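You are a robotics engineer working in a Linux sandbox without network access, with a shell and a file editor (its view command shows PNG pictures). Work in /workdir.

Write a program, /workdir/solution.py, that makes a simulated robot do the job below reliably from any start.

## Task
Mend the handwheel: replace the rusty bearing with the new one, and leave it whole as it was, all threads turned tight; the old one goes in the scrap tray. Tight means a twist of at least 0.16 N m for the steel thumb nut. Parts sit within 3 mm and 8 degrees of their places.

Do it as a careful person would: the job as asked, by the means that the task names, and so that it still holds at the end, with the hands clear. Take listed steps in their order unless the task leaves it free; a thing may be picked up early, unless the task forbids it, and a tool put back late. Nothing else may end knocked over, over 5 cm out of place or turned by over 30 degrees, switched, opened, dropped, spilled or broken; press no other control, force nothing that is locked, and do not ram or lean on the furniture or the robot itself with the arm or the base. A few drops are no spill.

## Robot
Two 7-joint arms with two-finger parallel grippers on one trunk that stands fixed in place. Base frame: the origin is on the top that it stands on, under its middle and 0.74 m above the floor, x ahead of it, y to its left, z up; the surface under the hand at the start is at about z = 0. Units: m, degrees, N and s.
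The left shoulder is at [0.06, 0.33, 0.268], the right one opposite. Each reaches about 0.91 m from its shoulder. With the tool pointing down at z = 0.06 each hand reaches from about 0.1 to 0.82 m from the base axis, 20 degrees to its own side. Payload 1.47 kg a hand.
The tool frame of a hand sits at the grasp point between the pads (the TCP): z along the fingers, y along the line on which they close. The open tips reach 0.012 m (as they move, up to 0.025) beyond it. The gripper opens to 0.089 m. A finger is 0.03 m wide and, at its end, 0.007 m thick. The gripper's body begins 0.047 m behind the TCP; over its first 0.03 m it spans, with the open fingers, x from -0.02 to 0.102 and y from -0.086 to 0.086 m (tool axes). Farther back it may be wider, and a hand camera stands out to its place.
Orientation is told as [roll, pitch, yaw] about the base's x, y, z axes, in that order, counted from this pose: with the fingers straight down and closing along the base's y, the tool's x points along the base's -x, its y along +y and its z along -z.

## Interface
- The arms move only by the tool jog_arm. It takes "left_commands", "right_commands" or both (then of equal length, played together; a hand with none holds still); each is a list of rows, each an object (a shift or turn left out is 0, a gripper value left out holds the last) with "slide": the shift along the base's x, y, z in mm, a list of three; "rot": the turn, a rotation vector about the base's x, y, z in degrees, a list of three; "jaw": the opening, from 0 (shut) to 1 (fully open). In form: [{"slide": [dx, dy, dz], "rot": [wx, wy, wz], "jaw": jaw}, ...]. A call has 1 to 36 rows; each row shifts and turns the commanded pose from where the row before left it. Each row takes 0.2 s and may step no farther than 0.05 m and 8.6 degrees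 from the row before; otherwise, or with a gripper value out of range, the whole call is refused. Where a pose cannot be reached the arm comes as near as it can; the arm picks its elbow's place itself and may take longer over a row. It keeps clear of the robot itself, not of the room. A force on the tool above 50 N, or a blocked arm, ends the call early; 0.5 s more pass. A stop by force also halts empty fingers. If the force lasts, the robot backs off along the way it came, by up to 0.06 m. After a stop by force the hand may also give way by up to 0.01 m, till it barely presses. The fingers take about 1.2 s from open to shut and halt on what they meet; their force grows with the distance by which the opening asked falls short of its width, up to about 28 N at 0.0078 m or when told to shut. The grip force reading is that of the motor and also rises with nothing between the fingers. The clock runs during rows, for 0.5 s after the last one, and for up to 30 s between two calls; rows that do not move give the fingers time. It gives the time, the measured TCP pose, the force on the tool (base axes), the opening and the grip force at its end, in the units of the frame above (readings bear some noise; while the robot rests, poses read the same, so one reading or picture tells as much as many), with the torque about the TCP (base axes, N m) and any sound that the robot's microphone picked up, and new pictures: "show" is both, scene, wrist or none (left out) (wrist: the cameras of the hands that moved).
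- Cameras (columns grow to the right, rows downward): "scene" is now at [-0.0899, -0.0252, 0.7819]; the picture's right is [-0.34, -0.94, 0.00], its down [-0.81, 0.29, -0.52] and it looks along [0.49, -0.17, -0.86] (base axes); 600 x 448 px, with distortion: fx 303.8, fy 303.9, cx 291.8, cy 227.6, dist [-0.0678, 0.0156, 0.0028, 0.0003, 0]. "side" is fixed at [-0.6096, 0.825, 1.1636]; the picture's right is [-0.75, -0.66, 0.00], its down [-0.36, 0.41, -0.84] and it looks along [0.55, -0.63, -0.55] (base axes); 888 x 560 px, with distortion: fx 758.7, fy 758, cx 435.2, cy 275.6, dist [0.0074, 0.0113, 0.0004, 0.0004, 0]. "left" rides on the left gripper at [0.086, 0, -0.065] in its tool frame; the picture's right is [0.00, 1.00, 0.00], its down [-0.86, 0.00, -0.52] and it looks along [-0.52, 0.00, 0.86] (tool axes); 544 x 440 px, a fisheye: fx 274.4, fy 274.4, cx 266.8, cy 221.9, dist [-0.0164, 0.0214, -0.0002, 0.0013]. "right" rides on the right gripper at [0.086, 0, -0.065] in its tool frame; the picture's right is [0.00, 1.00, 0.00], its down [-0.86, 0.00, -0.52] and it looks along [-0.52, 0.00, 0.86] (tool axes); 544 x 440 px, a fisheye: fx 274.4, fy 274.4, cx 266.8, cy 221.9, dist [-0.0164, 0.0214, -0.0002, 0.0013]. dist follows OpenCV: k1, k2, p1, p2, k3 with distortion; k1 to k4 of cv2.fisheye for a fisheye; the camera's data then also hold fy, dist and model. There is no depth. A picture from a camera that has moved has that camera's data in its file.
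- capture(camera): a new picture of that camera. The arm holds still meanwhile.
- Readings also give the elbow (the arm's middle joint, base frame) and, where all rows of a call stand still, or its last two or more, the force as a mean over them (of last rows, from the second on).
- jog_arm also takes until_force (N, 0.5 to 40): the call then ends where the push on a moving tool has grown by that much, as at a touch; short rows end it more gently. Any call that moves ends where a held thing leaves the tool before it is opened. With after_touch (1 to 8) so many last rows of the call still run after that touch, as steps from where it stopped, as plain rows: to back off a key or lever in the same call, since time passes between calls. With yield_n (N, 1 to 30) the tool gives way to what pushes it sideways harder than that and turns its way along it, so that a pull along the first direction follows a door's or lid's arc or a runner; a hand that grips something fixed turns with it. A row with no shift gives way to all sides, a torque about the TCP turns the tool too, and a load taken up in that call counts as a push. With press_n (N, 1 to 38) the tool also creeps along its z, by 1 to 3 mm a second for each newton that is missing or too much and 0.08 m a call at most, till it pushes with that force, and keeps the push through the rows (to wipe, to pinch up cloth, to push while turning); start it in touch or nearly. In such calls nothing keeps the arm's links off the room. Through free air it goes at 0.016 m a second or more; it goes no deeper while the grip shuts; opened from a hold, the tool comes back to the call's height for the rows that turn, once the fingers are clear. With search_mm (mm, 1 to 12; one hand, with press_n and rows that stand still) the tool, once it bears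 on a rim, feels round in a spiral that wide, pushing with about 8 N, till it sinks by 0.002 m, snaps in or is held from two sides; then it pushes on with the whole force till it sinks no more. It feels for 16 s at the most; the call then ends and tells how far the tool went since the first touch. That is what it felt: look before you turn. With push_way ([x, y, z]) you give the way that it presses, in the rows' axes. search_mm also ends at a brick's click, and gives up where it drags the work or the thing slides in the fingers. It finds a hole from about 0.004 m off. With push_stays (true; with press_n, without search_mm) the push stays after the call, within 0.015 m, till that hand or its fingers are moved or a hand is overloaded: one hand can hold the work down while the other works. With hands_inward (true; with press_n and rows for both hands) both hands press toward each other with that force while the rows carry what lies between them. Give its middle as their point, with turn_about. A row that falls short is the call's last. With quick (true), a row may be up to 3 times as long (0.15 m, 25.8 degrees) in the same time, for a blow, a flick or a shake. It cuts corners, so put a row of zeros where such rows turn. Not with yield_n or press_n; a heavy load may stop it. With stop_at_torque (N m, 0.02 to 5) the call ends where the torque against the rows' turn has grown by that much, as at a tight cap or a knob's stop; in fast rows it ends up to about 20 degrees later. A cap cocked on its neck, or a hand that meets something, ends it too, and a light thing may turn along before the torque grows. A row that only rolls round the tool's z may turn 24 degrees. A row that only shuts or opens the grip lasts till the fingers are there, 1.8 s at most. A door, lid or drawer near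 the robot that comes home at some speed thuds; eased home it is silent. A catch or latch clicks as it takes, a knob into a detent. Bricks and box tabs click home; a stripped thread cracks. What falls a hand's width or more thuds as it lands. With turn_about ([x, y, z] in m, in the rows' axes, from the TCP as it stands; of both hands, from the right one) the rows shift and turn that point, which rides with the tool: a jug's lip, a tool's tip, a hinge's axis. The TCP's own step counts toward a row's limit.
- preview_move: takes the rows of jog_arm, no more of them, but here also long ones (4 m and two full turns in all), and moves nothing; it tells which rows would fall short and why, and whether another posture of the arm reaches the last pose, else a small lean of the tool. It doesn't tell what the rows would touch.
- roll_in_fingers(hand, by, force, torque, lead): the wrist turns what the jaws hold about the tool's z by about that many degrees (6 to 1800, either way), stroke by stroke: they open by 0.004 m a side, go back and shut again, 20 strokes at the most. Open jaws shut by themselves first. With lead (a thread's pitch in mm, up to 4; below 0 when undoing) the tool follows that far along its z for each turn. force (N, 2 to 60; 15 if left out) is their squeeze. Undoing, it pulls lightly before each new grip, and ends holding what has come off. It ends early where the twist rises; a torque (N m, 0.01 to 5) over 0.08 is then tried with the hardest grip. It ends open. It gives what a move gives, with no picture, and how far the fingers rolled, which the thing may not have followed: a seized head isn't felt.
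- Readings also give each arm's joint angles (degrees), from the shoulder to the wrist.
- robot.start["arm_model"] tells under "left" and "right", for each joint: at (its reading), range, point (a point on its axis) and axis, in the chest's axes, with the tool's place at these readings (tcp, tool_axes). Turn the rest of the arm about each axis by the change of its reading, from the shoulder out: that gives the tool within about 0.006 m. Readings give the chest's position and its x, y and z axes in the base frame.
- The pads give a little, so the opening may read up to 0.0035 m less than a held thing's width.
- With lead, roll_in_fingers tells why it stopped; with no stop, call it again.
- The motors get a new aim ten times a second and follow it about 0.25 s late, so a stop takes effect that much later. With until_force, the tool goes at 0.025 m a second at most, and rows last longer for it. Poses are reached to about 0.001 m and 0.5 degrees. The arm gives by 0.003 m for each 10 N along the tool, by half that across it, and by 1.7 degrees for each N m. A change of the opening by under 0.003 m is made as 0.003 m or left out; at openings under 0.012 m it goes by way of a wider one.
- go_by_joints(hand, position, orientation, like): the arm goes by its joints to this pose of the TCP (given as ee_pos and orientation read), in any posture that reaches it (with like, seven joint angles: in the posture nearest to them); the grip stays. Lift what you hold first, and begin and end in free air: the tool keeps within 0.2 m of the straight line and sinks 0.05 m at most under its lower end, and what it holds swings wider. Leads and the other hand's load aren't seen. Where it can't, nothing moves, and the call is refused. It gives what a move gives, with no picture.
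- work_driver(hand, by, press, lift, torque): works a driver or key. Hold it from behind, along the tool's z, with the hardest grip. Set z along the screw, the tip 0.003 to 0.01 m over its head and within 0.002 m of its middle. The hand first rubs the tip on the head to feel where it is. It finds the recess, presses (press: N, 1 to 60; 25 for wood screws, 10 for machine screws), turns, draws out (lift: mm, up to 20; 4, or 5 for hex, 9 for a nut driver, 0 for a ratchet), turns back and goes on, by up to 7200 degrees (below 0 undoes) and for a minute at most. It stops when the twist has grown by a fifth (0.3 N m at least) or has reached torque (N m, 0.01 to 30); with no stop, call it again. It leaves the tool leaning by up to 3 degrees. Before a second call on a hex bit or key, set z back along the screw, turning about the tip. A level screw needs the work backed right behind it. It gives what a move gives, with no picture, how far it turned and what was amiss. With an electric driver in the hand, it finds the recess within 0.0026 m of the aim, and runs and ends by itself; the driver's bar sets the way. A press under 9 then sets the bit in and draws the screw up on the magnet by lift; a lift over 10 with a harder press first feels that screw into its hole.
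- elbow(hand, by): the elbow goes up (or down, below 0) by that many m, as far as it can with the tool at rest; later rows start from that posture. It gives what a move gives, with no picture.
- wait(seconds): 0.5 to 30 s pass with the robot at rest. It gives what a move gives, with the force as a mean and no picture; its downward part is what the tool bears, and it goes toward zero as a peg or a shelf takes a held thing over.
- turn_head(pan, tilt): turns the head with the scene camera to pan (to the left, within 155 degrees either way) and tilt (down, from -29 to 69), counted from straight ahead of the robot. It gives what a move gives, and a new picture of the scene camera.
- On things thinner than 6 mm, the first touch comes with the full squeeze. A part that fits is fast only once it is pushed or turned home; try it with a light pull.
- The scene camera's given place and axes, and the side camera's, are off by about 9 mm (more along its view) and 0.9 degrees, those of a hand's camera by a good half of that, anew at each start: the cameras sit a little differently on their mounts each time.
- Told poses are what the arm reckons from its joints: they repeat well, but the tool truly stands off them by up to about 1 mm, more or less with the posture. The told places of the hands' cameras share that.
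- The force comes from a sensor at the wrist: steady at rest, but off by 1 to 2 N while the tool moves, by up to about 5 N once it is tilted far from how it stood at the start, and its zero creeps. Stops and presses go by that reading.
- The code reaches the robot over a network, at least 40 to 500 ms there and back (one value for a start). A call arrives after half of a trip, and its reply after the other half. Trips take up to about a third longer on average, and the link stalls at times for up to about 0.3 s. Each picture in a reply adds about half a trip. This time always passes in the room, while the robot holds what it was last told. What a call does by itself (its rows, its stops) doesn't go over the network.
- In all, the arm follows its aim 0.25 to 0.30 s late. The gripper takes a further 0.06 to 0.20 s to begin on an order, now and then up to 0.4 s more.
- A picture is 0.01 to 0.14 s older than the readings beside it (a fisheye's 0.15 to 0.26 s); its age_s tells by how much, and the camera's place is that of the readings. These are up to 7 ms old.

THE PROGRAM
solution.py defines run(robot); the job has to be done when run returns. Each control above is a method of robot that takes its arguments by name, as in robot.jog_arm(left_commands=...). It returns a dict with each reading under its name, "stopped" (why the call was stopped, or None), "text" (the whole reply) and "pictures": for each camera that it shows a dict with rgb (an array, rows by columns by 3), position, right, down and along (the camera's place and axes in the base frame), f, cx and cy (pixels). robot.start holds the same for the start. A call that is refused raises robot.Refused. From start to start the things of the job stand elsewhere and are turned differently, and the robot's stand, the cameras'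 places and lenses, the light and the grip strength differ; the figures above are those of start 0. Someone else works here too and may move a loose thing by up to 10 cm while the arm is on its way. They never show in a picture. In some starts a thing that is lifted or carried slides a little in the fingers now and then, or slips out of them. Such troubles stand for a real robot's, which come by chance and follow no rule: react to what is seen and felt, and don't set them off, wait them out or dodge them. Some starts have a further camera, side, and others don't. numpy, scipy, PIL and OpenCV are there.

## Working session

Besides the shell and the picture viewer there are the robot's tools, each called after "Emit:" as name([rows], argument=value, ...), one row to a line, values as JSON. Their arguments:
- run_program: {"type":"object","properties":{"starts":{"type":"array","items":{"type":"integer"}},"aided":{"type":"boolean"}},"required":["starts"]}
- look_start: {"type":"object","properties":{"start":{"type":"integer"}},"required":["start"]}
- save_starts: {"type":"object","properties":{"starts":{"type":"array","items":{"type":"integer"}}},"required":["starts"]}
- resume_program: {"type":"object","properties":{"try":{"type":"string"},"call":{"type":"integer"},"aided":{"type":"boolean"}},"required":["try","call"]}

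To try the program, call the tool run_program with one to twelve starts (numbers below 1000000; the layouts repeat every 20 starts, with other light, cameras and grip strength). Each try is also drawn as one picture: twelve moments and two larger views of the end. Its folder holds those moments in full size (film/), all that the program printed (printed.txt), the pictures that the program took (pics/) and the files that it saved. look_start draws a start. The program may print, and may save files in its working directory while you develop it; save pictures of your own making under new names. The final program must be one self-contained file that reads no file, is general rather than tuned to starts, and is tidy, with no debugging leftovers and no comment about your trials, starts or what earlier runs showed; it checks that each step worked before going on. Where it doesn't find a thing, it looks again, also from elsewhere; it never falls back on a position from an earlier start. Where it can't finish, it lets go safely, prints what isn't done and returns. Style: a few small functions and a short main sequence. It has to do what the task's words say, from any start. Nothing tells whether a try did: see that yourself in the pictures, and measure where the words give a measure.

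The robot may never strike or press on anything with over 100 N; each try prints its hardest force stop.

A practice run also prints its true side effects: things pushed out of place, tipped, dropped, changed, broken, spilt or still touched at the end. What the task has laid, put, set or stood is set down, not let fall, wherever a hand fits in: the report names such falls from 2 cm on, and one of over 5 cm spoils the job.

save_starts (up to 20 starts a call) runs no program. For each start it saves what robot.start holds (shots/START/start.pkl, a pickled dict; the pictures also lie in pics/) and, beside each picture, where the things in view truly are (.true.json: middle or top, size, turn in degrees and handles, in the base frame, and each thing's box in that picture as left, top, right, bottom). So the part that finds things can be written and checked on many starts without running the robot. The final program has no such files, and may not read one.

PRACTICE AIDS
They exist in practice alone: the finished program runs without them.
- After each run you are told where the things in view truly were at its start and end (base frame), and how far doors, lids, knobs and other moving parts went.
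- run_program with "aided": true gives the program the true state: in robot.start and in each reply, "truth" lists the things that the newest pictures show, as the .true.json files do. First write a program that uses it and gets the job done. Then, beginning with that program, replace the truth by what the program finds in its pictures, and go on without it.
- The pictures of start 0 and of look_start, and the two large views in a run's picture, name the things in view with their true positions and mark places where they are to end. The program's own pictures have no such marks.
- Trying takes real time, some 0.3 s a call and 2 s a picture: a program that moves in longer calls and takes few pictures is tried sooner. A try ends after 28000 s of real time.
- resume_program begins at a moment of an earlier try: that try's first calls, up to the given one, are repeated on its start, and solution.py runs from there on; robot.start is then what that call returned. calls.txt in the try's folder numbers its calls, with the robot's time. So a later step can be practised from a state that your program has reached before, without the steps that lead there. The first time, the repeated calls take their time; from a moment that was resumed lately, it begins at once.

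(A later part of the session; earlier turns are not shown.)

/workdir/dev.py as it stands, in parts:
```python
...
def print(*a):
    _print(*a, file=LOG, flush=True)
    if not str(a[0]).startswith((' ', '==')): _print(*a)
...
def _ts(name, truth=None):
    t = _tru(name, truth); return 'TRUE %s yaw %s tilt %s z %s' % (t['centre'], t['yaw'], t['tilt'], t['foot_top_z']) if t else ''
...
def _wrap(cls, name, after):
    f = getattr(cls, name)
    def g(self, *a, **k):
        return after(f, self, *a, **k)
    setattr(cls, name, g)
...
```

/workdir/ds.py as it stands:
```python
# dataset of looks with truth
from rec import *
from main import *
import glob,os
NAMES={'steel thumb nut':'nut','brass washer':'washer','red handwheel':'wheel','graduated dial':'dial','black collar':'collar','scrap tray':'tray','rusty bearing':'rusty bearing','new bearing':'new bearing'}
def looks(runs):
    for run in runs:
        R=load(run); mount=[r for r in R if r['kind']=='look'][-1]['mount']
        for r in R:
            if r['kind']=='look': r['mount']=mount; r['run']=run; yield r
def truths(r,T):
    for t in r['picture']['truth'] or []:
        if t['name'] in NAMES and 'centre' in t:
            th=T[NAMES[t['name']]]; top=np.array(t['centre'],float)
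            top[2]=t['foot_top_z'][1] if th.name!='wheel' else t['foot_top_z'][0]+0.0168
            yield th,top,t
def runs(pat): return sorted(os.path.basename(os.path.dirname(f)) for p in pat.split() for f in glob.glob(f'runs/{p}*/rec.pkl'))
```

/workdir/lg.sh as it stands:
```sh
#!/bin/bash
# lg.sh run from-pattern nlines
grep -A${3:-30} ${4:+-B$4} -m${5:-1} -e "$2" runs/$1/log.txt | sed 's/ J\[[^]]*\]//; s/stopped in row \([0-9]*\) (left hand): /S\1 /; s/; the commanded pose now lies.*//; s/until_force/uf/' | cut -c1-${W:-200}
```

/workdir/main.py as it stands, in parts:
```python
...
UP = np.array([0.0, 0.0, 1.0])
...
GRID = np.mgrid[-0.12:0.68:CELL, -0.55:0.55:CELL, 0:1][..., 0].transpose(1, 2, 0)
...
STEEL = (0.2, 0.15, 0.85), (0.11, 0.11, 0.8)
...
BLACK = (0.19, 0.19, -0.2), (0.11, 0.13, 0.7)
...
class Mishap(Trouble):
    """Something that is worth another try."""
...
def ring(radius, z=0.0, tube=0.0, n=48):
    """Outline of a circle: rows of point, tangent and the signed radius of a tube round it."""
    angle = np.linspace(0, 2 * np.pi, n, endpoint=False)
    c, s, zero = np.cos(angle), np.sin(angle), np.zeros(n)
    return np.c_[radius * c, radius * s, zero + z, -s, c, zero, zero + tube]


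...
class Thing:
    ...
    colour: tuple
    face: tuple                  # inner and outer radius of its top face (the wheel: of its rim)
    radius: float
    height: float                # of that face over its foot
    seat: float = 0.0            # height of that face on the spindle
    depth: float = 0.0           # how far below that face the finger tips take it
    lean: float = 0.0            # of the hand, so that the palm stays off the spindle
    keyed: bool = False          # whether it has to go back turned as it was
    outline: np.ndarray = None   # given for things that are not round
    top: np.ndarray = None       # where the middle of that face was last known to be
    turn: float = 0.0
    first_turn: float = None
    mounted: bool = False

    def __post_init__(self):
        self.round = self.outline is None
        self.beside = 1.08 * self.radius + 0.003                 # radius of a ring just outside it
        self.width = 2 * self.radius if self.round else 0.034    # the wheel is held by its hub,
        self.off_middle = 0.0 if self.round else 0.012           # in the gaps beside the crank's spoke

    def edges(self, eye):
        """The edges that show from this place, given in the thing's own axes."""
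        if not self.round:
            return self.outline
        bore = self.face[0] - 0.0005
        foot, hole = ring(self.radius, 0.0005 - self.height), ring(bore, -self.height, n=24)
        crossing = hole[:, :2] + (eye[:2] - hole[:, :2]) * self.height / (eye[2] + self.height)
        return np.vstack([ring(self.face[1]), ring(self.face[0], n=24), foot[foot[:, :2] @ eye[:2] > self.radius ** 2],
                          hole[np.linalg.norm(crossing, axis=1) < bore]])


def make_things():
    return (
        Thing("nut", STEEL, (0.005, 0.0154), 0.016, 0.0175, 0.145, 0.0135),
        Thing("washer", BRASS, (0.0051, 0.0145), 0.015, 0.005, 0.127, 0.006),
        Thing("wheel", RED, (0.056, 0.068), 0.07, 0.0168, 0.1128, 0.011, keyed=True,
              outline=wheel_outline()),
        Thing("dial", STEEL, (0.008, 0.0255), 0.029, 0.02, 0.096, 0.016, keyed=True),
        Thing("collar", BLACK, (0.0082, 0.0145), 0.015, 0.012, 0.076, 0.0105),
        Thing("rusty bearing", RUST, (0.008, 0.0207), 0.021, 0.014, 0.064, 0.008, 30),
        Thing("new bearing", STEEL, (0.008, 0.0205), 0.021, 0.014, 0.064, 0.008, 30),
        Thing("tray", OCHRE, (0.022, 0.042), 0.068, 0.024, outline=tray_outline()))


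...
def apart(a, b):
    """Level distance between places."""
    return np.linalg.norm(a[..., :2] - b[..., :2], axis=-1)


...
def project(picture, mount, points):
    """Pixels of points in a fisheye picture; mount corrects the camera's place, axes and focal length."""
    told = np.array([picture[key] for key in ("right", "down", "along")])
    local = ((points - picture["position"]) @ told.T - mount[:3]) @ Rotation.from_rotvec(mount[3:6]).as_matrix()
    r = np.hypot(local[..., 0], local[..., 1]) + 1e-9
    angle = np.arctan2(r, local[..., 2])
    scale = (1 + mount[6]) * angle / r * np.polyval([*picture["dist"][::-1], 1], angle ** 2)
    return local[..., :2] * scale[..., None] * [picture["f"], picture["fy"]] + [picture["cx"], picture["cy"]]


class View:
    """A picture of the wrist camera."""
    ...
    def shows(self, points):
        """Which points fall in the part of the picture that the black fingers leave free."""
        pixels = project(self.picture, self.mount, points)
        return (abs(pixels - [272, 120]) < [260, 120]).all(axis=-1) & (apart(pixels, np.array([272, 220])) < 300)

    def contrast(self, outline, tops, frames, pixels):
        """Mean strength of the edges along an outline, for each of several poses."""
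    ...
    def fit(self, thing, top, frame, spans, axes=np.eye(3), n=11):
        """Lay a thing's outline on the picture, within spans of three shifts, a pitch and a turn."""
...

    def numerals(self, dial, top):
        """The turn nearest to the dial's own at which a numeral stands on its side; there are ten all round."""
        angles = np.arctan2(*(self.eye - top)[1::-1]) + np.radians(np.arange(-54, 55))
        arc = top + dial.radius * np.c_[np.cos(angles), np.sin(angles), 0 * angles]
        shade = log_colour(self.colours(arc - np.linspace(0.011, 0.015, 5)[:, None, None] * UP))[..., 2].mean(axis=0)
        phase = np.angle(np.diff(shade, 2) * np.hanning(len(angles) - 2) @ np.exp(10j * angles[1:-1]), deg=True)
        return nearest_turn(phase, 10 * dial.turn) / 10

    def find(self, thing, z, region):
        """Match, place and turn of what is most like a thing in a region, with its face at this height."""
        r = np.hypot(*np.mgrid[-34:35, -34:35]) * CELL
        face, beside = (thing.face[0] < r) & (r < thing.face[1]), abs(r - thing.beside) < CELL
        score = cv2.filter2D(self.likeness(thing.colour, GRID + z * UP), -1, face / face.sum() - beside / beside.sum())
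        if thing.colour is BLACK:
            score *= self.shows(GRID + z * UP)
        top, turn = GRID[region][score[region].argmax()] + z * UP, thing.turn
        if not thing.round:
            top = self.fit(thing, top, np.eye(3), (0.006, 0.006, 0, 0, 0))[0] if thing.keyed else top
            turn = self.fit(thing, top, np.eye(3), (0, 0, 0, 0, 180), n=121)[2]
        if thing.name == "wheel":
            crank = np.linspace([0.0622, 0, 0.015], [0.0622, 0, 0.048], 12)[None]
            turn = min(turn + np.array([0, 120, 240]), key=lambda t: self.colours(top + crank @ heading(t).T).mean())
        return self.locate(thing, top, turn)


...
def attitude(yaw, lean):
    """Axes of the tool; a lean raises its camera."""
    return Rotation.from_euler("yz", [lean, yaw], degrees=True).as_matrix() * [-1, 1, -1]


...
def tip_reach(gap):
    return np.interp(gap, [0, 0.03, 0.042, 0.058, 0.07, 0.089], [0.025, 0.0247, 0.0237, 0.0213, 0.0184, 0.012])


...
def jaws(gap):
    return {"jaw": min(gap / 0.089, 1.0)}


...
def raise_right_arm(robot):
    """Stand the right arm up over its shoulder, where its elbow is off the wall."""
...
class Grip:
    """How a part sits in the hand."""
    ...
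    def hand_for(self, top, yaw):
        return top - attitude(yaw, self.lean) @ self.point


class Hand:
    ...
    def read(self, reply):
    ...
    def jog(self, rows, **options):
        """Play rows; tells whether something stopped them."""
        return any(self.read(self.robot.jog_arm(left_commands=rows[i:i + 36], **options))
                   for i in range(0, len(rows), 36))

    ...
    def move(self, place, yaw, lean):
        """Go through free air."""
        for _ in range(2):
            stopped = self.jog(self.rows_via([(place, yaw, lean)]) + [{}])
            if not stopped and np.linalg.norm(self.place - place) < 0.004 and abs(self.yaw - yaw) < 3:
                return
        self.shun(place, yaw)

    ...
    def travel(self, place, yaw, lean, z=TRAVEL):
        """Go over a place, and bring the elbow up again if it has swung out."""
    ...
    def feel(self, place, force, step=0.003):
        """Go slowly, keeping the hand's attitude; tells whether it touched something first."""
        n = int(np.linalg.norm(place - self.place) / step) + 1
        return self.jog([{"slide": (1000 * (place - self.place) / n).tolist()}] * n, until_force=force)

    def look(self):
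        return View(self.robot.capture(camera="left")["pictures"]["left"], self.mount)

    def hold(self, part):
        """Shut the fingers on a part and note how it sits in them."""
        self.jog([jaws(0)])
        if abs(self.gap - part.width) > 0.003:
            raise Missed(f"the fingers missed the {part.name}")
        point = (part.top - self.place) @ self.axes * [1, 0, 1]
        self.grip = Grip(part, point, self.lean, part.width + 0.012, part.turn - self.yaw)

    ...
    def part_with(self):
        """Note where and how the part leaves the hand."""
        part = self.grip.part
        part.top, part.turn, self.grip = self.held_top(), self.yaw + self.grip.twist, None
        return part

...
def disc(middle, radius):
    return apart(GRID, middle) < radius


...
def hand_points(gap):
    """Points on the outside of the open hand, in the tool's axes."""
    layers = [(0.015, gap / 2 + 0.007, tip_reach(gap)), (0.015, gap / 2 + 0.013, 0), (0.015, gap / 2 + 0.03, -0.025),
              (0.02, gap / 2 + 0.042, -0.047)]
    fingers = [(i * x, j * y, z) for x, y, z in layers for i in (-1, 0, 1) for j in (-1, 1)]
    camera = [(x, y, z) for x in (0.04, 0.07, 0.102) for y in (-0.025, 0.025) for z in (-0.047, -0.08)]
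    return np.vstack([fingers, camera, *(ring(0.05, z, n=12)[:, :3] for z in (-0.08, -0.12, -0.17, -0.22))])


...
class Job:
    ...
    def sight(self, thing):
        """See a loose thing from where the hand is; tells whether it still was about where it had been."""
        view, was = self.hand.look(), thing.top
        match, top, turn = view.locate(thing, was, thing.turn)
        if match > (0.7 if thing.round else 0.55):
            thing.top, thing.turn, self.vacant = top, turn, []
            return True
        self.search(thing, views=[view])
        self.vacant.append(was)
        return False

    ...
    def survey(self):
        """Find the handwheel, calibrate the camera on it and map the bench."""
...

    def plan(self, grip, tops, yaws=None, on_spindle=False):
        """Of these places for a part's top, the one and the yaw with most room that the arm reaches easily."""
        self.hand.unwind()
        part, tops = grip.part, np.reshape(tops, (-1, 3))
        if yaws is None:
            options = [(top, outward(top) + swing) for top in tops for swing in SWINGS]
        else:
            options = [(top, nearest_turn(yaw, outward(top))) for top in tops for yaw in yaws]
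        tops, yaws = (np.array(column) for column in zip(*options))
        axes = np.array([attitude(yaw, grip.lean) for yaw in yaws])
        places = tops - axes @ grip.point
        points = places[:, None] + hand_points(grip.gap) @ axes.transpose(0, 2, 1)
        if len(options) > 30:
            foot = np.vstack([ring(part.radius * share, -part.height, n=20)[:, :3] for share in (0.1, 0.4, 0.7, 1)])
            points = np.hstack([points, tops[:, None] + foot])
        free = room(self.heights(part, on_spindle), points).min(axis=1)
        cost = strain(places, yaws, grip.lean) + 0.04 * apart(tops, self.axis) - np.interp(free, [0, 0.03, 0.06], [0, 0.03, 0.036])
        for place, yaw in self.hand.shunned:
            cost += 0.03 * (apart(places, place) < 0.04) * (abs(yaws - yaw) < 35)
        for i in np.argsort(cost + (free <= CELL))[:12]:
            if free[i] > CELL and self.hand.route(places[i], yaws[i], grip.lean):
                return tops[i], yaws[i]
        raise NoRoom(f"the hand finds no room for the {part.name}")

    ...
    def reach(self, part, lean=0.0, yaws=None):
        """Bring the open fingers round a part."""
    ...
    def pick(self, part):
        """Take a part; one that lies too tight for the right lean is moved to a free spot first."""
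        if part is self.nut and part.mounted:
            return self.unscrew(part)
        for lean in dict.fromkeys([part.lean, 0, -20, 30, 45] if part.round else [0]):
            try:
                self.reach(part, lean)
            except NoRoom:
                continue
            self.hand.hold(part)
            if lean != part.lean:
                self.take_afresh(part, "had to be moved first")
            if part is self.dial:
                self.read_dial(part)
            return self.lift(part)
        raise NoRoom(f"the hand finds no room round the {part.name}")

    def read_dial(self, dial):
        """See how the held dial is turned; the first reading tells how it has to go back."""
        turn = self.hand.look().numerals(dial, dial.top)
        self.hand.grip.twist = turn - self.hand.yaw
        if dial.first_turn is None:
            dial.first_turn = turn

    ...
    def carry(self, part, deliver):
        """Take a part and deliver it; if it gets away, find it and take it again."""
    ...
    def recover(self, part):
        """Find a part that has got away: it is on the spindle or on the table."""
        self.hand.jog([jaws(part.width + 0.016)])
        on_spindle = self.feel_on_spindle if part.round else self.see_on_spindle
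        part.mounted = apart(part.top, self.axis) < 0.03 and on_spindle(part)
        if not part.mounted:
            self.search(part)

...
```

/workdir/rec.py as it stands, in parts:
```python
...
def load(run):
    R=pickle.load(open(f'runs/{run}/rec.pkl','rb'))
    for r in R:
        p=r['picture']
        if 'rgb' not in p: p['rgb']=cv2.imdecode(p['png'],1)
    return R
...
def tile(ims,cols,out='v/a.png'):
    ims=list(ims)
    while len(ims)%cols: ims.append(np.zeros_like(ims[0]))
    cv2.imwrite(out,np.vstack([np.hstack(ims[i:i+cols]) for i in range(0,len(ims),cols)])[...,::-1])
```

```bash
cd /workdir && cat t18.py rec.py; cat > t24.py <<'E'
from ds import *
import sys
T={t.name:t for t in make_things()}
ims=[]
for spec in sys.argv[1:]:
    run,name,ns=spec.split(':'); ns=[int(n) for n in ns.split(',')]
    for r in looks([run]):
        if r['picture']['n'] in ns:
            for th,top,t in truths(r,T):
                if th.name.startswith(name):
                    c=np.array(t['centre']); px=project(r['picture'],r['mount'],c[None])[0]; d=np.linalg.norm(c-r['picture']['position'])
                    h=int(1.7*th.radius/d*274)+3
                    im=cv2.getRectSubPix(r['picture']['rgb'],(2*h,2*h),(float(px[0]),float(px[1])))
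                    im=cv2.resize(im,(300,300),interpolation=cv2.INTER_CUBIC); cv2.putText(im,'%s #%d t%d'%(run[-2:],r['picture']['n'],t['tilt']),(4,16),0,0.55,(255,255,0),1); ims.append(im)
tile(ims,5)
E
grep -h "LOCATE\|GRIP" runs/023_start46/log.txt | grep "nut\|dial" | awk '{print $1,$2,$3}' | tr '\n' ' '; python3 t24.py 023_start35:nut:92,98,100,109,365 023_start46:nut:343,345,388,382,380
```

```text
from ds import *
import sys
R=load(sys.argv[1]); ims=[]
for n in map(int,sys.argv[2:]):
    r=pic(R,n); ims.append(r['picture']['rgb'])
tile(ims,min(3,len(ims)))
import pickle,cv2,numpy as np
def load(run):
    R=pickle.load(open(f'runs/{run}/rec.pkl','rb'))
    for r in R:
        p=r['picture']
        if 'rgb' not in p: p['rgb']=cv2.imdecode(p['png'],1)
    return R
def pic(R,n):
    return next(r for r in R if r['picture']['n']==n)
def tile(ims,cols,out='v/a.png'):
    ims=list(ims)
    while len(ims)%cols: ims.append(np.zeros_like(ims[0]))
    cv2.imwrite(out,np.vstack([np.hstack(ims[i:i+cols]) for i in range(0,len(ims),cols)])[...,::-1])
GRIP nut #87 GRIP dial #142 LOCATE dial #275 LOCATE dial #277 GRIP dial #287 GRIP dial #289 LOCATE nut #342 LOCATE nut #344 LOCATE nut #354 LOCATE nut #360 LOCATE nut #362 LOCATE nut #372 LOCATE nut #378 LOCATE nut #380 GRIP nut #388 GRIP nut #390 GRIP nut #400 LOCATE nut #409 LOCATE nut #415 LOCATE nut #417 LOCATE nut #427 LOCATE nut #433 LOCATE nut #435 GRIP nut #443 GRIP nut #445 LOCATE nut #459 LOCATE nut #462 LOCATE nut #465 LOCATE nut #468 
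```

```bash
cd /workdir && python3 t24.py 023_start35:nut:92,98,100,109,365 023_start46:nut:342,344,378,380,388 023_start46:nut:87,360,362 023_start46:dial:275,277
```

```text
(no output)
```

View /workdir/v/a.png

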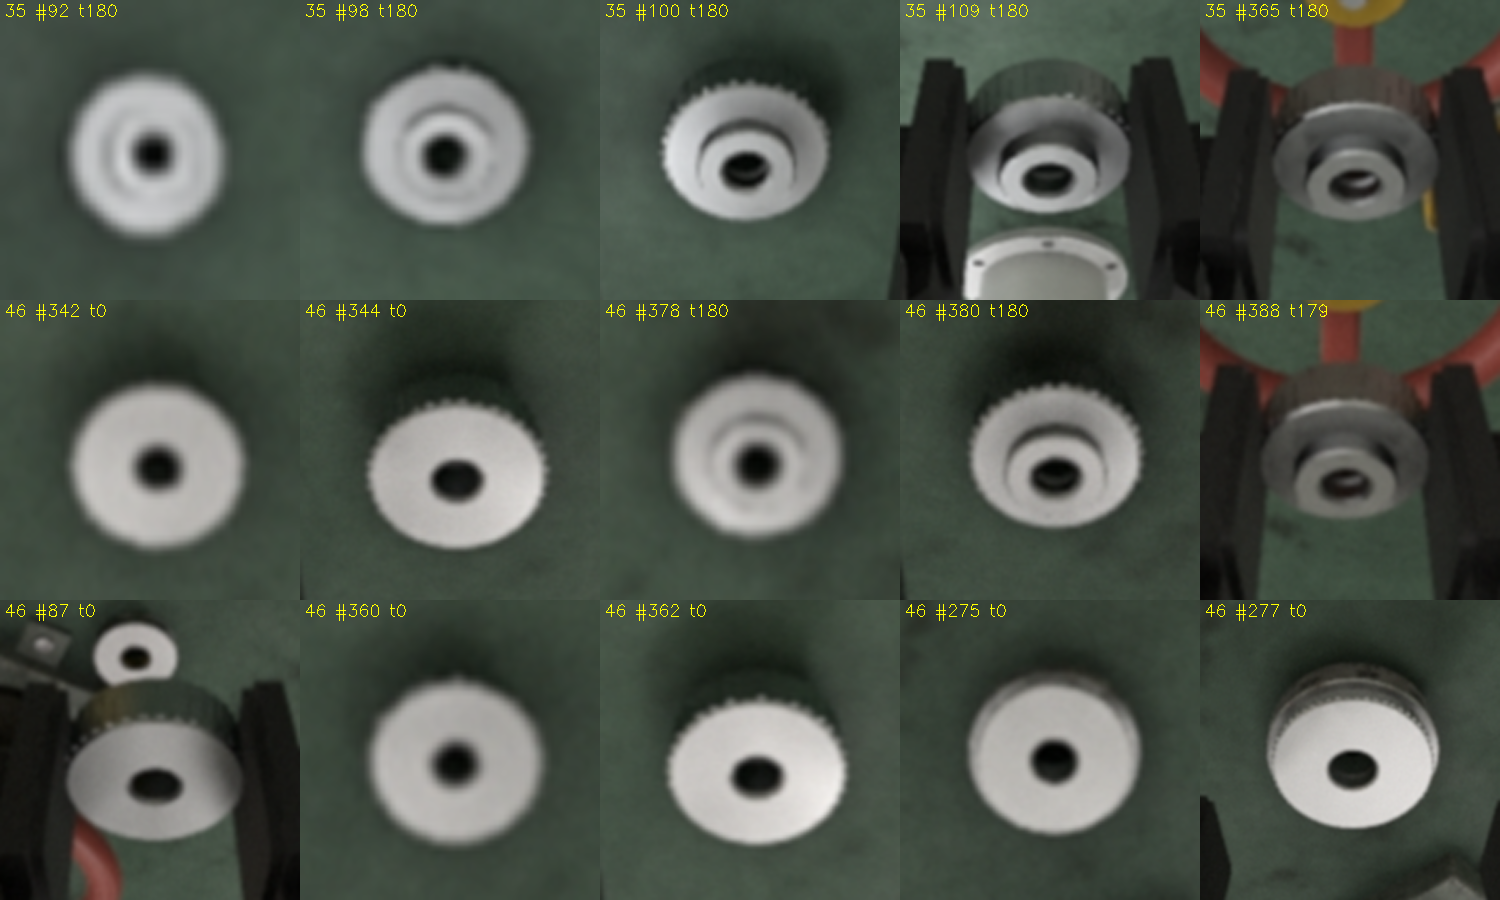

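```bash
cd /workdir && grep -n "" runs/023_start46/log.txt | sed -n '/#454/,$p' | cut -c1-230 | head -40; python3 t18.py 023_start46 459 462 465 468
```

```text
498:  #454 707s jog13  p[0.2799, -0.1105, 0.2093] o[-0.2, 0.0, 116.7] F[0.5, 0.2, -0.5] M[-0.05, 0.05, 0.0] g0.0000 J[90, 6, -27, 114, 3, 61, -2] heard: thud stopped in row 13 (left hand): the held thing left the tool
499:Trying again: the nut slipped out of the fingers.
500:== recover nut
501:  #455 709s jog1  jaw0.048 p[0.2802, -0.1102, 0.2092] o[-0.2, 0.1, 116.7] F[0.5, 0.4, -0.6] M[-0.05, 0.06, 0.0] g0.0484 J[90, 6, -27, 114, 3, 61, -2] 
502:== search nut
503:  #457 710s jog5  p[0.2797, -0.1105, 0.3099] o[-0.2, 0.1, 116.7] F[0.1, 0.1, -0.2] M[-0.03, 0.0, 0.01] g0.0484 J[88, 3, -25, 101, 1, 77, -1] 
504:  #458 714s jog13  p[0.3004, -0.1199, 0.3104] o[0.0, 25.0, 28.0] F[0.0, 0.1, -0.6] M[-0.03, 0.02, 0.01] g0.0484 J[82, 10, -35, 95, 30, 84, -110] 
505: LOCATE nut #459 [0.2575 0.135  0.0175] -> [0.2688 0.1264 0.0175] 115.6 m0.16 TRUE [0.108, -0.325, 0.009] yaw 46.0 tilt 0 z [0.0, 0.017]
506:  #461 716s jog5  p[0.2, -0.14, 0.3098] o[-0.1, 25.0, 16.5] F[-0.2, 0.1, -0.3] M[-0.01, -0.02, 0.01] g0.0484 J[88, 5, -27, 100, 27, 82, -108] 
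507: LOCATE nut #462 [ 0.5175 -0.0625  0.0175] -> [ 0.5278 -0.0563  0.0175] 115.6 m0.34 TRUE [0.108, -0.325, 0.009] yaw 46.0 tilt 0 z [0.0, 0.017]
508:  #464 718s jog7  p[0.3001, 0.0001, 0.3099] o[0.4, 24.9, 36.4] F[-0.3, 0.0, -0.4] M[-0.02, -0.02, 0.02] g0.0484 J[80, -14, -36, 118, 17, 78, -102] 
509: LOCATE nut #465 [ 0.5175 -0.0575  0.0175] -> [ 0.5198 -0.0565  0.0175] 115.6 m0.40 TRUE [0.108, -0.325, 0.009] yaw 46.0 tilt 0 z [0.0, 0.017]
510:  #467 722s jog10  p[0.3798, -0.2402, 0.3097] o[-0.2, 25.2, 29.0] F[-0.1, 0.1, -0.2] M[-0.02, -0.01, 0.01] g0.0484 J[60, 50, -28, 34, 46, 104, -101] 
511: LOCATE nut #468 [0.06   0.255  0.0175] -> [0.0632 0.2627 0.0175] 115.6 m0.73 TRUE [0.108, -0.325, 0.009] yaw 46.0 tilt 0 z [0.0, 0.017]
512:== reach nut 
513:  #469 723s jog1  jaw0.048 p[0.3799, -0.24, 0.3097] o[-0.2, 25.2, 29.1] F[-0.1, 0.1, -0.2] M[-0.02, -0.01, 0.01] g0.0484 J[60, 50, -28, 34, 46, 104, -101] 
514:== reach nut 
515:  #470 724s jog1  jaw0.048 p[0.3799, -0.2401, 0.3096] o[-0.2, 25.2, 29.1] F[-0.1, 0.0, -0.5] M[-0.02, 0.0, 0.01] g0.0484 J[60, 50, -28, 34, 46, 104, -101] 
516:== reach nut 
517:  #471 725s jog1  jaw0.048 p[0.3799, -0.2401, 0.3096] o[-0.2, 25.2, 29.1] F[-0.1, 0.2, -0.3] M[-0.03, 0.0, 0.01] g0.0484 J[60, 50, -28, 34, 46, 104, -101] 
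518:== reach nut 
519:  #472 726s jog1  jaw0.048 p[0.3799, -0.2401, 0.3096] o[-0.2, 25.2, 29.1] F[-0.1, 0.0, -0.4] M[-0.02, 0.0, 0.01] g0.0484 J[60, 50, -28, 34, 46, 104, -101] 
520:Trying again: the hand finds no room round the nut.
521:== free nut
522:== drag nut
523:Stopped: the hand finds no room for the nut. Not done: start the nut, tighten the nut, inspect the handwheel.
524:== finish
525:  #473 727s jog1  jaw0.060 p[0.3799, -0.2401, 0.3096] o[-0.2, 25.2, 29.1] F[-0.1, 0.0, -0.4] M[-0.01, 0.0, 0.01] g0.0604 J[60, 50, -28, 34, 46, 104, -101] 
526:  #474 728s jog2  p[0.3799, -0.2401, 0.3096] o[-0.2, 25.2, 29.1] F[-0.1, 0.0, -0.4] M[-0.01, 0.0, 0.01] g0.0604 J[60, 50, -28, 34, 46, 104, -101] 
```

View /workdir/v/a.png

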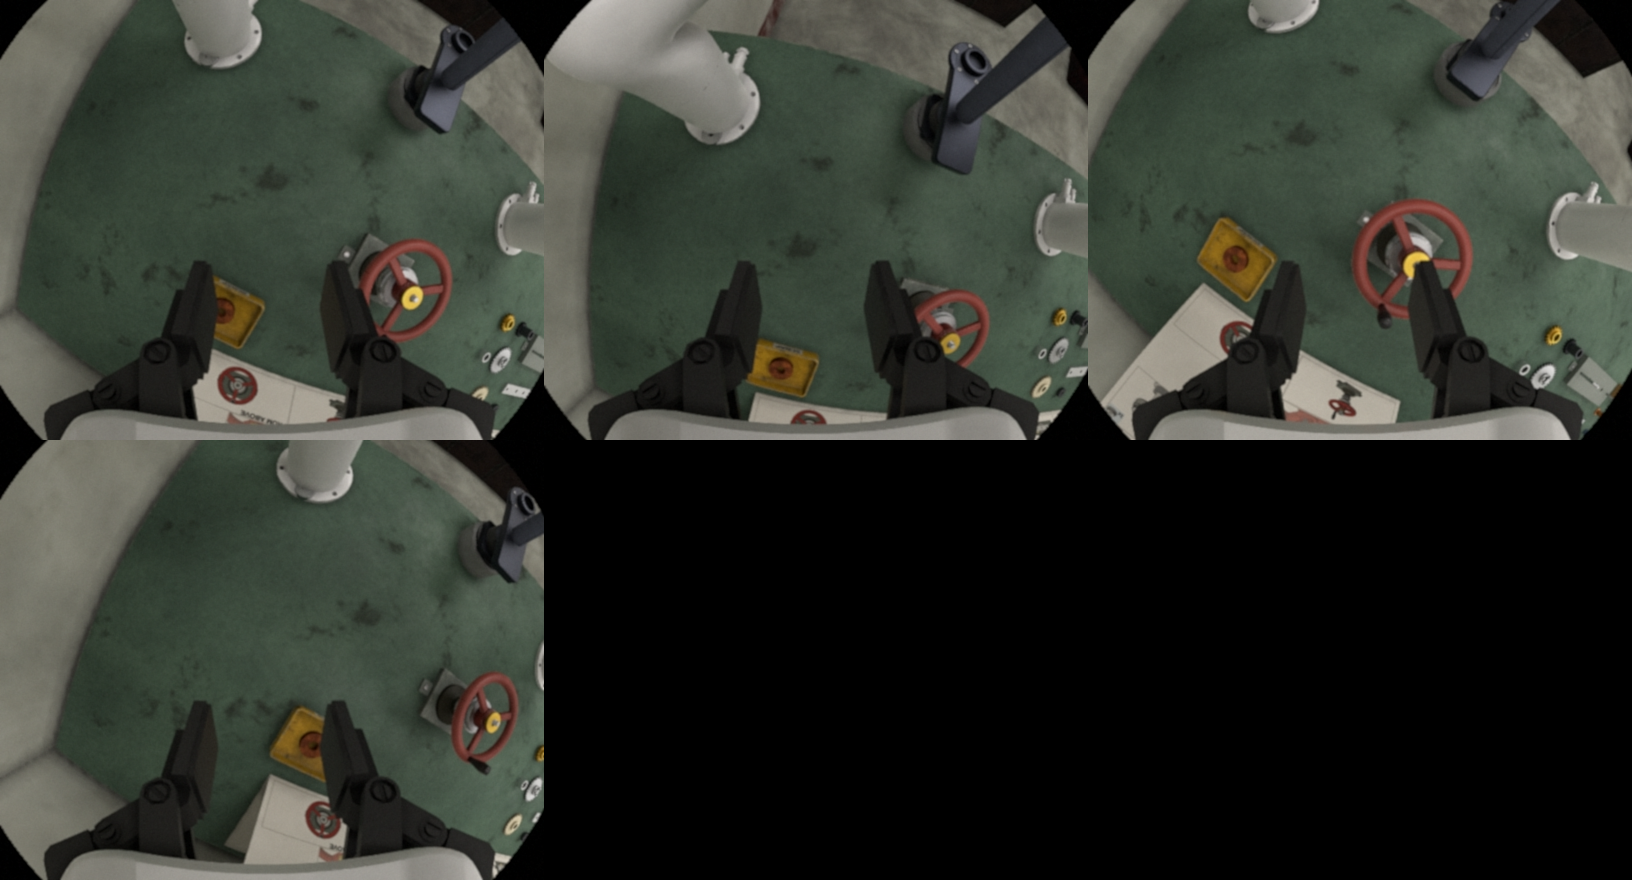

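```bash
cd /workdir && cp main.py main_v023.py && python3 - <<'E'
s=open('main.py').read()
def rep(a,b):
    global s
    assert s.count(a)==1,(s.count(a),a)
    s=s.replace(a,b)
rep('''    outline: np.ndarray = None   # given for things that are not round
''','''    outline: np.ndarray = None   # given for things that are not round
    underside: "Thing" = None    # its shape upside down, if that differs
    neck: float = 0.0            # how far the mouth of its bore stands over that face
''')
rep('''    mounted: bool = False

''','''    mounted: bool = False
    upturned: bool = False

''')
rep('''        return np.vstack([ring(self.face[1]), ring(self.face[0], n=24), foot[foot[:, :2] @ eye[:2] > self.radius ** 2],
                          hole[np.linalg.norm(crossing, axis=1) < bore]])
''','''        return np.vstack([self.rims(), foot[foot[:, :2] @ eye[:2] > self.radius ** 2],
                          hole[np.linalg.norm(crossing, axis=1) < bore]])

    def rims(self):
        return np.vstack([ring(self.face[1]), ring(self.face[0], self.neck, n=24)])
''')
rep('''        Thing("nut", STEEL, (0.005, 0.0154), 0.016, 0.0175, 0.145, 0.0135),
''','''        Thing("nut", STEEL, (0.005, 0.0154), 0.016, 0.0175, 0.145, 0.0135,
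              underside=Thing("nut", STEEL, (0.005, 0.0154), 0.016, 0.012, neck=0.0055)),
''')
rep('''        Thing("dial", STEEL, (0.008, 0.0255), 0.029, 0.02, 0.096, 0.016, keyed=True),
''','''        Thing("dial", STEEL, (0.008, 0.0255), 0.029, 0.02, 0.096, 0.016, keyed=True,
              underside=Thing("dial", STEEL, (0.008, 0.0285), 0.029, 0.02)),
''')
rep('''    def numerals(self''','''    def side_up(self, part):
        """Whether a part on the table lies upside down, and its place as such."""
        fits = []
        for side in part, part.underside:
            top = self.fit(side, np.r_[part.top[:2], side.height], np.eye(3), (0.006, 0.006, 0, 0, 0))[0]
            fits.append((self.contrast(side.rims(), top[None], np.eye(3)[None], 1)[0], side is not part, top))
        _, upturned, top = max(fits, key=itemgetter(0))
        return upturned, np.r_[top[:2], part.height]

    def numerals(self''')
rep('''        if thing.colour is BLACK:
            score *= self.shows(GRID + z * UP)
''','''        score *= disc(self.eye, 0.48) & (self.shows(GRID + z * UP) | (thing.colour is not BLACK))
''')
rep('''            thing.top, thing.turn, self.vacant = top, turn, []
''','''            thing.top, thing.turn, self.vacant = top, turn, []
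            if thing.underside:
                thing.upturned, thing.top = view.side_up(thing)
''')
rep('''for z in (-0.08, -0.12, -0.17, -0.22))''','''for z in np.linspace(-0.08, -0.28, 5))''')
rep('''    def plan(self, grip, tops, yaws=None, on_spindle=False):
        """Of these places for a part's top, the one and the yaw with most room that the arm reaches easily."""
''','''    def plan(self, grip, tops, yaws=None, on_spindle=False, other_lean=None):
        """Of these places for a part's top, the one and the yaw with most room that the arm reaches easily."""
''')
rep('''        points = places[:, None] + hand_points(grip.gap) @ axes.transpose(0, 2, 1)
''','''        hull = hand_points(grip.gap) - grip.point
        if other_lean:
            hull = np.vstack([hull, hull @ attitude(0, other_lean).T @ attitude(0, grip.lean)])
        points = tops[:, None] + hull @ axes.transpose(0, 2, 1)
''')
rep('''            self.hand.hold(part)
            if lean != part.lean:
''','''            if part.upturned:
                with suppress(NoRoom):
                    self.turn_over(part)
            self.hand.hold(part)
            if lean != part.lean or part.upturned:
''')
rep('''    def read_dial(self, dial):''','''    def turn_over(self, part, back=-25, forth=65):
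        """Set an upturned part right by two quarter turns, standing it on its edge in between."""
        hand, foot = self.hand, np.r_[part.top[:2], 0]
        grip = Grip(part, (tip_reach(part.width) - 0.003) * UP, forth, part.width + 0.012)
        yaw = self.plan(grip, foot + 0.012 * UP, other_lean=back)[1]
        hand.travel(foot, yaw, back)
        part.upturned = False
        for height, aside in (part.height / 2, 0.005), (part.radius, -0.008):
            part.top, grip.point[0], grip.lean = foot + height * UP, aside, back
            hand.move(grip.hand_for(part.top + 0.04 * UP, yaw), yaw, back)
            hand.feel(grip.hand_for(part.top, yaw), 4)
            hand.hold(part)
            for grip.lean in back, forth:
                hand.move(grip.hand_for(foot + 0.045 * UP, yaw), yaw, grip.lean)
            hand.feel(grip.hand_for(foot, yaw), 3, 0.002)
            hand.jog([jaws(hand.part_with().width + 0.016)])
            hand.move(hand.place + 0.04 * UP, yaw, forth)
        hand.move(np.r_[foot[:2], 0.1], yaw, 0)
        raise Mishap(f"the {part.name} lay upside down")

    def read_dial(self, dial):''')
open('main.py','w').write(s)
E
cat > t25.py <<'E'
from ds import *
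import sys
T={t.name:t for t in make_things()}
res=[]
for run in runs(sys.argv[1]):
    R=load(run); 
    for r in R:
        if r['kind']=='locate' and r['name'] in ('nut','dial') and r['picture']['position'][2]<0.17:
            th=T[r['name']]; t=[t for x,_,t in truths(r,T) if x is th]
            if not t: continue
            t=t[0]; v=View(r['picture'],r['mount']); th.top=r['result'][1]; sc=[]
            for side in th, th.underside:
                top = v.fit(side, np.r_[th.top[:2], side.height], np.eye(3), (0.006, 0.006, 0, 0, 0))[0]
                sc.append((v.contrast(side.rims(), top[None], np.eye(3)[None], 1)[0],1000*apart(top,np.array(t['centre']))))
            res.append((r['name'],t['tilt'],round(sc[1][0]/sc[0][0],2),round(sc[t['tilt']>90][1],1),round(r['result'][0],2),run,r['picture']['n']))
for name in 'nut','dial':
    for up in 0,1:
        x=[q for q in res if q[0]==name and (q[1]>90)==up]
        if x: print(name,up,len(x),'ratio',sorted(q[2] for q in x)[:4],sorted(q[2] for q in x)[-4:],'err',np.median([q[3] for q in x]),max(q[3] for q in x),'match min',min(q[4] for q in x))
E
python3 t25.py '023 018'
```

```text
nut 0 23 ratio [np.float32(0.52), np.float32(0.56), np.float32(0.6), np.float32(0.6)] [np.float32(0.67), np.float32(0.67), np.float32(0.68), np.float32(0.68)] err 0.7 1.9 match min 0.93
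nut 1 10 ratio [np.float32(0.99), np.float32(1.03), np.float32(1.04), np.float32(1.04)] [np.float32(1.1), np.float32(1.11), np.float32(1.14), np.float32(1.16)] err 1.35 49.8 match min 0.09
dial 0 25 ratio [np.float32(0.55), np.float32(0.56), np.float32(0.56), np.float32(0.57)] [np.float32(0.68), np.float32(0.7), np.float32(0.74), np.float32(1.02)] err 0.9 57.4 match min -0.06
```

```bash
cd /workdir && cat > test_flip.py <<'E'


# ======== test: turn parts over on purpose, then fetch them
_wrap(Job, 'turn_over', _say)
def _su(f, v, part):
    r = f(v, part); print(' SIDE', part.name, '#%d' % v.picture['n'], r, _ts(part.name)); return r
_wrap(View, 'side_up', _su)
def _run(robot):
    job = Job(robot); raise_right_arm(robot); job.survey()
    for part in job.nut, job.washer, job.wheel, job.dial: job.carry(part, job.park)
    for part in job.nut, job.dial:
        try:
            job.reach(part); job.turn_over(part)
        except Trouble as t:
            print('flip:', t)
        job.hand.look(); print('PUT', _ts(part.name))
        try:
            job.recover(part); job.carry(part, job.park); job.hand.look(); print('FETCHED', _ts(part.name))
        except Trouble as t:
            print('FAILED', t, _ts(part.name)); return
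E
cat main.py dev.py test_flip.py > solution.py
```

```text
(no output)
```

Emit:
run_program(starts=[48,51,53], aided=true)

```text
start 48: the program ran to its end; ended at 477 s after 289 calls; force stops 0; side effects: none; picture: runs/024_start48/film.png
truly, at the start (base frame, m): new bearing middle [0.357, -0.009, 0.007], turned 178.0 degrees; graduated dial middle [0.282, 0.07, 0.086], turned -90.0 degrees; red handwheel middle [0.282, 0.07, 0.13], turned -90.0 degrees; brass washer middle [0.282, 0.07, 0.125], turned -90.0 degrees; steel thumb nut middle [0.282, 0.07, 0.136], turned -90.0 degrees; rusty bearing middle [0.282, 0.07, 0.057], turned -90.0 degrees; scrap tray top [0.452, -0.12, 0.004], turned 90.0 degrees; handwheel leaflet middle [0.538, 0.188, 0.133], turned -90.0 degrees; scrap tray middle [0.452, -0.12, 0.012], turned -90.0 degrees
truly, at the end (base frame, m): new bearing middle [0.357, -0.009, 0.007], turned 178.0 degrees; black collar middle [0.282, 0.07, 0.07], turned -90.0 degrees; graduated dial middle [0.3, -0.191, 0.01], turned -107.0 degrees; red handwheel middle [0.34, 0.229, 0.034], turned -34.0 degrees; brass washer middle [0.18, -0.07, 0.003], turned 172.0 degrees; steel thumb nut middle [0.279, -0.089, 0.009], turned -152.0 degrees; rusty bearing middle [0.282, 0.07, 0.057], turned -90.0 degrees; scrap tray top [0.452, -0.12, 0.004], turned 90.0 degrees; scrap tray middle [0.452, -0.12, 0.012], turned -90.0 degrees
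flip: the nut lay upside down
PUT TRUE [0.282, -0.11, 0.009] yaw -23.0 tilt 180 z [0.0, 0.017]
Trying again: the nut lay upside down.
FETCHED TRUE [0.279, -0.089, 0.009] yaw -152.0 tilt 0 z [0.0, 0.017]
flip: the hand finds no room for the dial
PUT TRUE [0.16, 0.029, 0.01] yaw -68.0 tilt 0 z [0.0, 0.02]
FETCHED TRUE [0.3, -0.191, 0.01] yaw -107.0 tilt 0 z [0.0, 0.02]

start 51: the program ran to its end; ended at 454 s after 233 calls; force stops 0; side effects: none; picture: runs/024_start51/film.png
truly, at the start (base frame, m): new bearing middle [0.282, 0.021, 0.007], turned 25.0 degrees; black collar middle [0.182, 0.07, 0.07], turned -90.0 degrees; graduated dial middle [0.182, 0.07, 0.086], turned -90.0 degrees; red handwheel middle [0.182, 0.07, 0.13], turned -90.0 degrees; brass washer middle [0.182, 0.07, 0.125], turned -90.0 degrees; steel thumb nut middle [0.182, 0.07, 0.136], turned -90.0 degrees; rusty bearing middle [0.182, 0.07, 0.057], turned -90.0 degrees; scrap tray top [0.251, -0.101, 0.004], turned -76.0 degrees; handwheel leaflet middle [0.471, 0.053, 0.133], turned -76.0 degrees; scrap tray middle [0.251, -0.101, 0.012], turned 104.0 degrees
truly, at the end (base frame, m): new bearing middle [0.282, 0.021, 0.007], turned 25.0 degrees; black collar middle [0.182, 0.07, 0.07], turned -90.0 degrees; graduated dial middle [0.141, -0.05, 0.01], turned -13.0 degrees; red handwheel middle [0.3, 0.35, 0.034], turned -160.0 degrees; brass washer middle [0.321, -0.21, 0.003], turned -148.0 degrees; steel thumb nut middle [0.34, -0.05, 0.009], turned 138.0 degrees; rusty bearing middle [0.182, 0.07, 0.057], turned -90.0 degrees; scrap tray top [0.251, -0.101, 0.004], turned -76.0 degrees; scrap tray middle [0.251, -0.101, 0.012], turned 104.0 degrees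; handwheel leaflet middle [0.471, 0.053, 0.133], turned -76.0 degrees
flip: the hand finds no room for the nut
PUT TRUE [0.345, 0.026, 0.009] yaw 145.0 tilt 0 z [0.0, 0.017]
FETCHED TRUE [0.34, -0.05, 0.009] yaw 138.0 tilt 0 z [0.0, 0.017]
flip: the hand finds no room for the dial
PUT TRUE [0.14, -0.05, 0.01] yaw -13.0 tilt 0 z [0.0, 0.02]
FETCHED TRUE [0.141, -0.05, 0.01] yaw -13.0 tilt 0 z [0.0, 0.02]

start 53: the program ran to its end; ended at 688 s after 360 calls; force stops 0; side effects: none; picture: runs/024_start53/film.png
truly, at the start (base frame, m): new bearing middle [0.386, -0.128, 0.007], turned -171.0 degrees; graduated dial middle [0.282, -0.03, 0.086], turned -90.0 degrees; red handwheel middle [0.282, -0.03, 0.13], turned -90.0 degrees; brass washer middle [0.282, -0.03, 0.125], turned -90.0 degrees; steel thumb nut middle [0.282, -0.03, 0.136], turned -90.0 degrees; rusty bearing middle [0.282, -0.03, 0.057], turned -90.0 degrees; scrap tray top [0.231, -0.184, 0.004], turned 85.0 degrees; handwheel leaflet middle [0.589, 0.053, 0.133], turned -85.0 degrees; scrap tray middle [0.231, -0.184, 0.012], turned -95.0 degrees
truly, at the end (base frame, m): new bearing middle [0.386, -0.128, 0.007], turned -171.0 degrees; black collar middle [0.282, -0.03, 0.07], turned -90.0 degrees; graduated dial middle [0.162, -0.052, 0.01], turned -67.0 degrees; red handwheel middle [0.219, 0.129, 0.034], turned 128.0 degrees; brass washer middle [0.361, -0.21, 0.003], turned 162.0 degrees; steel thumb nut middle [0.38, 0.089, 0.009], turned 157.0 degrees; rusty bearing middle [0.282, -0.03, 0.057], turned -90.0 degrees; scrap tray top [0.231, -0.184, 0.004], turned 85.0 degrees; scrap tray middle [0.231, -0.184, 0.012], turned -95.0 degrees
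flip: the nut lay upside down
PUT TRUE [0.361, 0.15, 0.009] yaw -172.0 tilt 180 z [0.0, 0.017]
Trying again: the nut lay upside down.
FETCHED TRUE [0.38, 0.089, 0.009] yaw 157.0 tilt 0 z [0.0, 0.017]
flip: the dial lay upside down
PUT TRUE [0.115, -0.087, 0.01] yaw 8.0 tilt 180 z [0.0, 0.02]
Trying again: the dial lay upside down.
FETCHED TRUE [0.162, -0.052, 0.01] yaw -67.0 tilt 0 z [0.0, 0.02]
```

```bash
cd /workdir && W=250 ./lg.sh 024_start53 "== turn_over" 22; grep -h "SIDE" runs/024_start53/log.txt | cut -c1-170; for r in 48 51; do grep -A14 "== turn_over" runs/024_start$r/log.txt | grep "preview\|== turn\|flip" | cut -c1-260; done; python3 t25.py 024
```

```text
== turn_over nut
 PLAN nut [0.3598 0.1501 0.012 ] yaw 284 swing 135 0.4s
  #162 315s jog8  p[0.3601, 0.1499, 0.2099] o[-0.1, 0.0, 149.3] F[-0.1, 0.0, -0.3] M[0.0, -0.01, 0.0] g0.0475 
  #163 320s jog19  p[0.3602, 0.1502, 0.21] o[0.2, -25.0, -75.9] F[-0.3, -0.4, -0.9] M[-0.01, -0.06, 0.03] g0.0475 
  #164 322s jog6  p[0.3589, 0.1547, 0.0699] o[-0.1, -25.0, -76.0] F[0.2, -0.4, -0.5] M[0.02, 0.01, 0.0] g0.0475 
  #165 325s jog14 uf=4 p[0.3589, 0.1549, 0.031] o[-0.1, -25.0, -76.1] F[0.2, -0.1, -0.4] M[-0.02, 0.01, 0.0] g0.0475 
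  #166 327s jog1  jaw0.000 p[0.3591, 0.1549, 0.0311] o[-0.1, -25.0, -76.0] F[0.1, -0.2, -0.4] M[0.01, -0.04, 0.02] g0.0320 
  #167 328s jog3  p[0.3581, 0.1548, 0.0667] o[0.1, -24.9, -76.1] F[0.2, -0.3, -1.6] M[-0.01, 0.0, -0.01] g0.0320 
  #168 332s jog13  p[0.3653, 0.1289, 0.0499] o[0.5, 64.9, -75.3] F[0.0, 0.3, -0.3] M[-0.11, -0.01, 0.01] g0.0320 
  #169 336s jog23 uf=3 p[0.3654, 0.1296, 0.0242] o[0.3, 64.8, -75.5] F[-0.3, 0.6, 1.0] M[-0.12, 0.02, -0.01] g0.0320 S15 TOUCH
  #170 337s jog1  jaw0.048 p[0.3654, 0.1296, 0.0241] o[0.3, 64.8, -75.5] F[-0.2, 0.1, 0.6] M[-0.1, -0.02, -0.04] g0.0479 
  #171 338s jog3  p[0.3659, 0.1289, 0.0641] o[0.2, 64.9, -76.1] F[-0.2, 0.5, 0.7] M[-0.14, -0.02, -0.01] g0.0479 
  #172 342s jog13  p[0.3559, 0.1669, 0.0728] o[-0.1, -24.7, -76.1] F[0.5, -0.4, -0.8] M[0.0, 0.03, -0.03] g0.0479 
  #173 346s jog14 uf=4 p[0.3557, 0.165, 0.0315] o[-0.2, -24.6, -76.1] F[0.1, -0.5, -0.2] M[0.04, 0.01, 0.01] g0.0479 
  #174 347s jog1  jaw0.000 p[0.3557, 0.165, 0.0315] o[-0.2, -24.6, -76.1] F[0.0, -0.5, -0.3] M[0.02, 0.0, 0.0] g0.0317 
  #175 348s jog2  p[0.3559, 0.1659, 0.0619] o[0.0, -25.1, -75.7] F[0.2, -0.4, -1.4] M[0.03, 0.03, -0.01] g0.0317 
  #176 352s jog13  p[0.3646, 0.1344, 0.0615] o[0.1, 64.9, -75.8] F[0.1, 0.6, -0.2] M[-0.14, 0.0, 0.01] g0.0317 
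  #177 357s jog23 uf=3 p[0.3647, 0.1347, 0.0238] o[-0.1, 64.9, -75.9] F[-0.2, 0.4, 1.2] M[-0.13, 0.02, 0.0] g0.0317 S21 TOUCH
  #178 358s jog1  jaw0.048 p[0.3647, 0.1347, 0.0237] o[-0.1, 64.9, -75.9] F[0.1, 0.6, 0.6] M[-0.13, 0.0, 0.03] g0.0479 
  #179 360s jog3  p[0.3641, 0.1347, 0.0638] o[0.0, 64.8, -75.9] F[-0.2, 0.6, 0.6] M[-0.14, -0.02, -0.01] g0.0479 
  #180 363s jog10  p[0.3599, 0.1505, 0.0999] o[0.3, 0.2, -76.2] F[0.0, 0.1, -0.3] M[-0.02, -0.02, 0.0] g0.0479 
flip: the nut lay upside down
PUT TRUE [0.361, 0.15, 0.009] yaw -172.0 tilt 180 z [0.0, 0.017]
 SIDE nut #154 (False, array([0.3604, 0.1497, 0.0175])) TRUE [0.361, 0.15, 0.009] yaw -165.0 tilt 0 z [0.0, 0.017]
 SIDE nut #156 (False, array([0.3598, 0.1501, 0.0175])) TRUE [0.361, 0.15, 0.009] yaw -165.0 tilt 0 z [0.0, 0.017]
 SIDE nut #193 (False, array([0.3621, 0.1496, 0.0175])) TRUE [0.361, 0.15, 0.009] yaw -172.0 tilt 180 z [0.0, 0.017]
 SIDE nut #195 (True, array([0.3603, 0.15  , 0.0175])) TRUE [0.361, 0.15, 0.009] yaw -172.0 tilt 180 z [0.0, 0.017]
 SIDE nut #231 (False, array([0.3609, 0.1501, 0.0175])) TRUE [0.361, 0.15, 0.009] yaw -152.0 tilt 0 z [0.0, 0.017]
 SIDE nut #233 (False, array([0.3599, 0.1504, 0.0175])) TRUE [0.361, 0.15, 0.009] yaw -152.0 tilt 0 z [0.0, 0.017]
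 SIDE dial #253 (False, array([ 0.1604, -0.0496,  0.02  ])) TRUE [0.161, -0.05, 0.01] yaw -77.0 tilt 0 z [0.0, 0.02]
 SIDE dial #261 (False, array([ 0.1171, -0.0861,  0.02  ])) TRUE [0.118, -0.087, 0.01] yaw -84.0 tilt 0 z [0.0, 0.02]
 SIDE dial #263 (False, array([ 0.1161, -0.086 ,  0.02  ])) TRUE [0.118, -0.087, 0.01] yaw -84.0 tilt 0 z [0.0, 0.02]
 SIDE dial #302 (True, array([ 0.1145, -0.0868,  0.02  ])) TRUE [0.115, -0.087, 0.01] yaw 8.0 tilt 180 z [0.0, 0.02]
 SIDE dial #304 (True, array([ 0.1136, -0.0863,  0.02  ])) TRUE [0.115, -0.087, 0.01] yaw 8.0 tilt 180 z [0.0, 0.02]
 SIDE dial #342 (False, array([ 0.1119, -0.0853,  0.02  ])) TRUE [0.113, -0.086, 0.01] yaw -83.0 tilt 0 z [0.0, 0.02]
 SIDE dial #344 (False, array([ 0.1111, -0.0853,  0.02  ])) TRUE [0.113, -0.086, 0.01] yaw -83.0 tilt 0 z [0.0, 0.02]
== turn_over nut
== turn_over nut
== turn_over dial
flip: the hand finds no room for the dial
== turn_over nut
flip: the hand finds no room for the nut
== turn_over dial
flip: the hand finds no room for the dial
nut 0 8 ratio [np.float32(0.6), np.float32(0.61), np.float32(0.65), np.float32(0.65)] [np.float32(0.66), np.float32(0.68), np.float32(0.72), np.float32(1.0)] err 1.0 76.4 match min 0.0
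nut 1 2 ratio [np.float32(1.15), np.float32(1.18)] [np.float32(1.15), np.float32(1.18)] err 0.6499999999999999 0.7 match min 0.88
dial 0 8 ratio [np.float32(0.58), np.float32(0.59), np.float32(0.59), np.float32(0.6)] [np.float32(0.62), np.float32(0.67), np.float32(0.68), np.float32(1.02)] err 1.45 50.5 match min -0.09
dial 1 1 ratio [np.float32(2.19)] [np.float32(2.19)] err 1.6 1.6 match min 0.98
```

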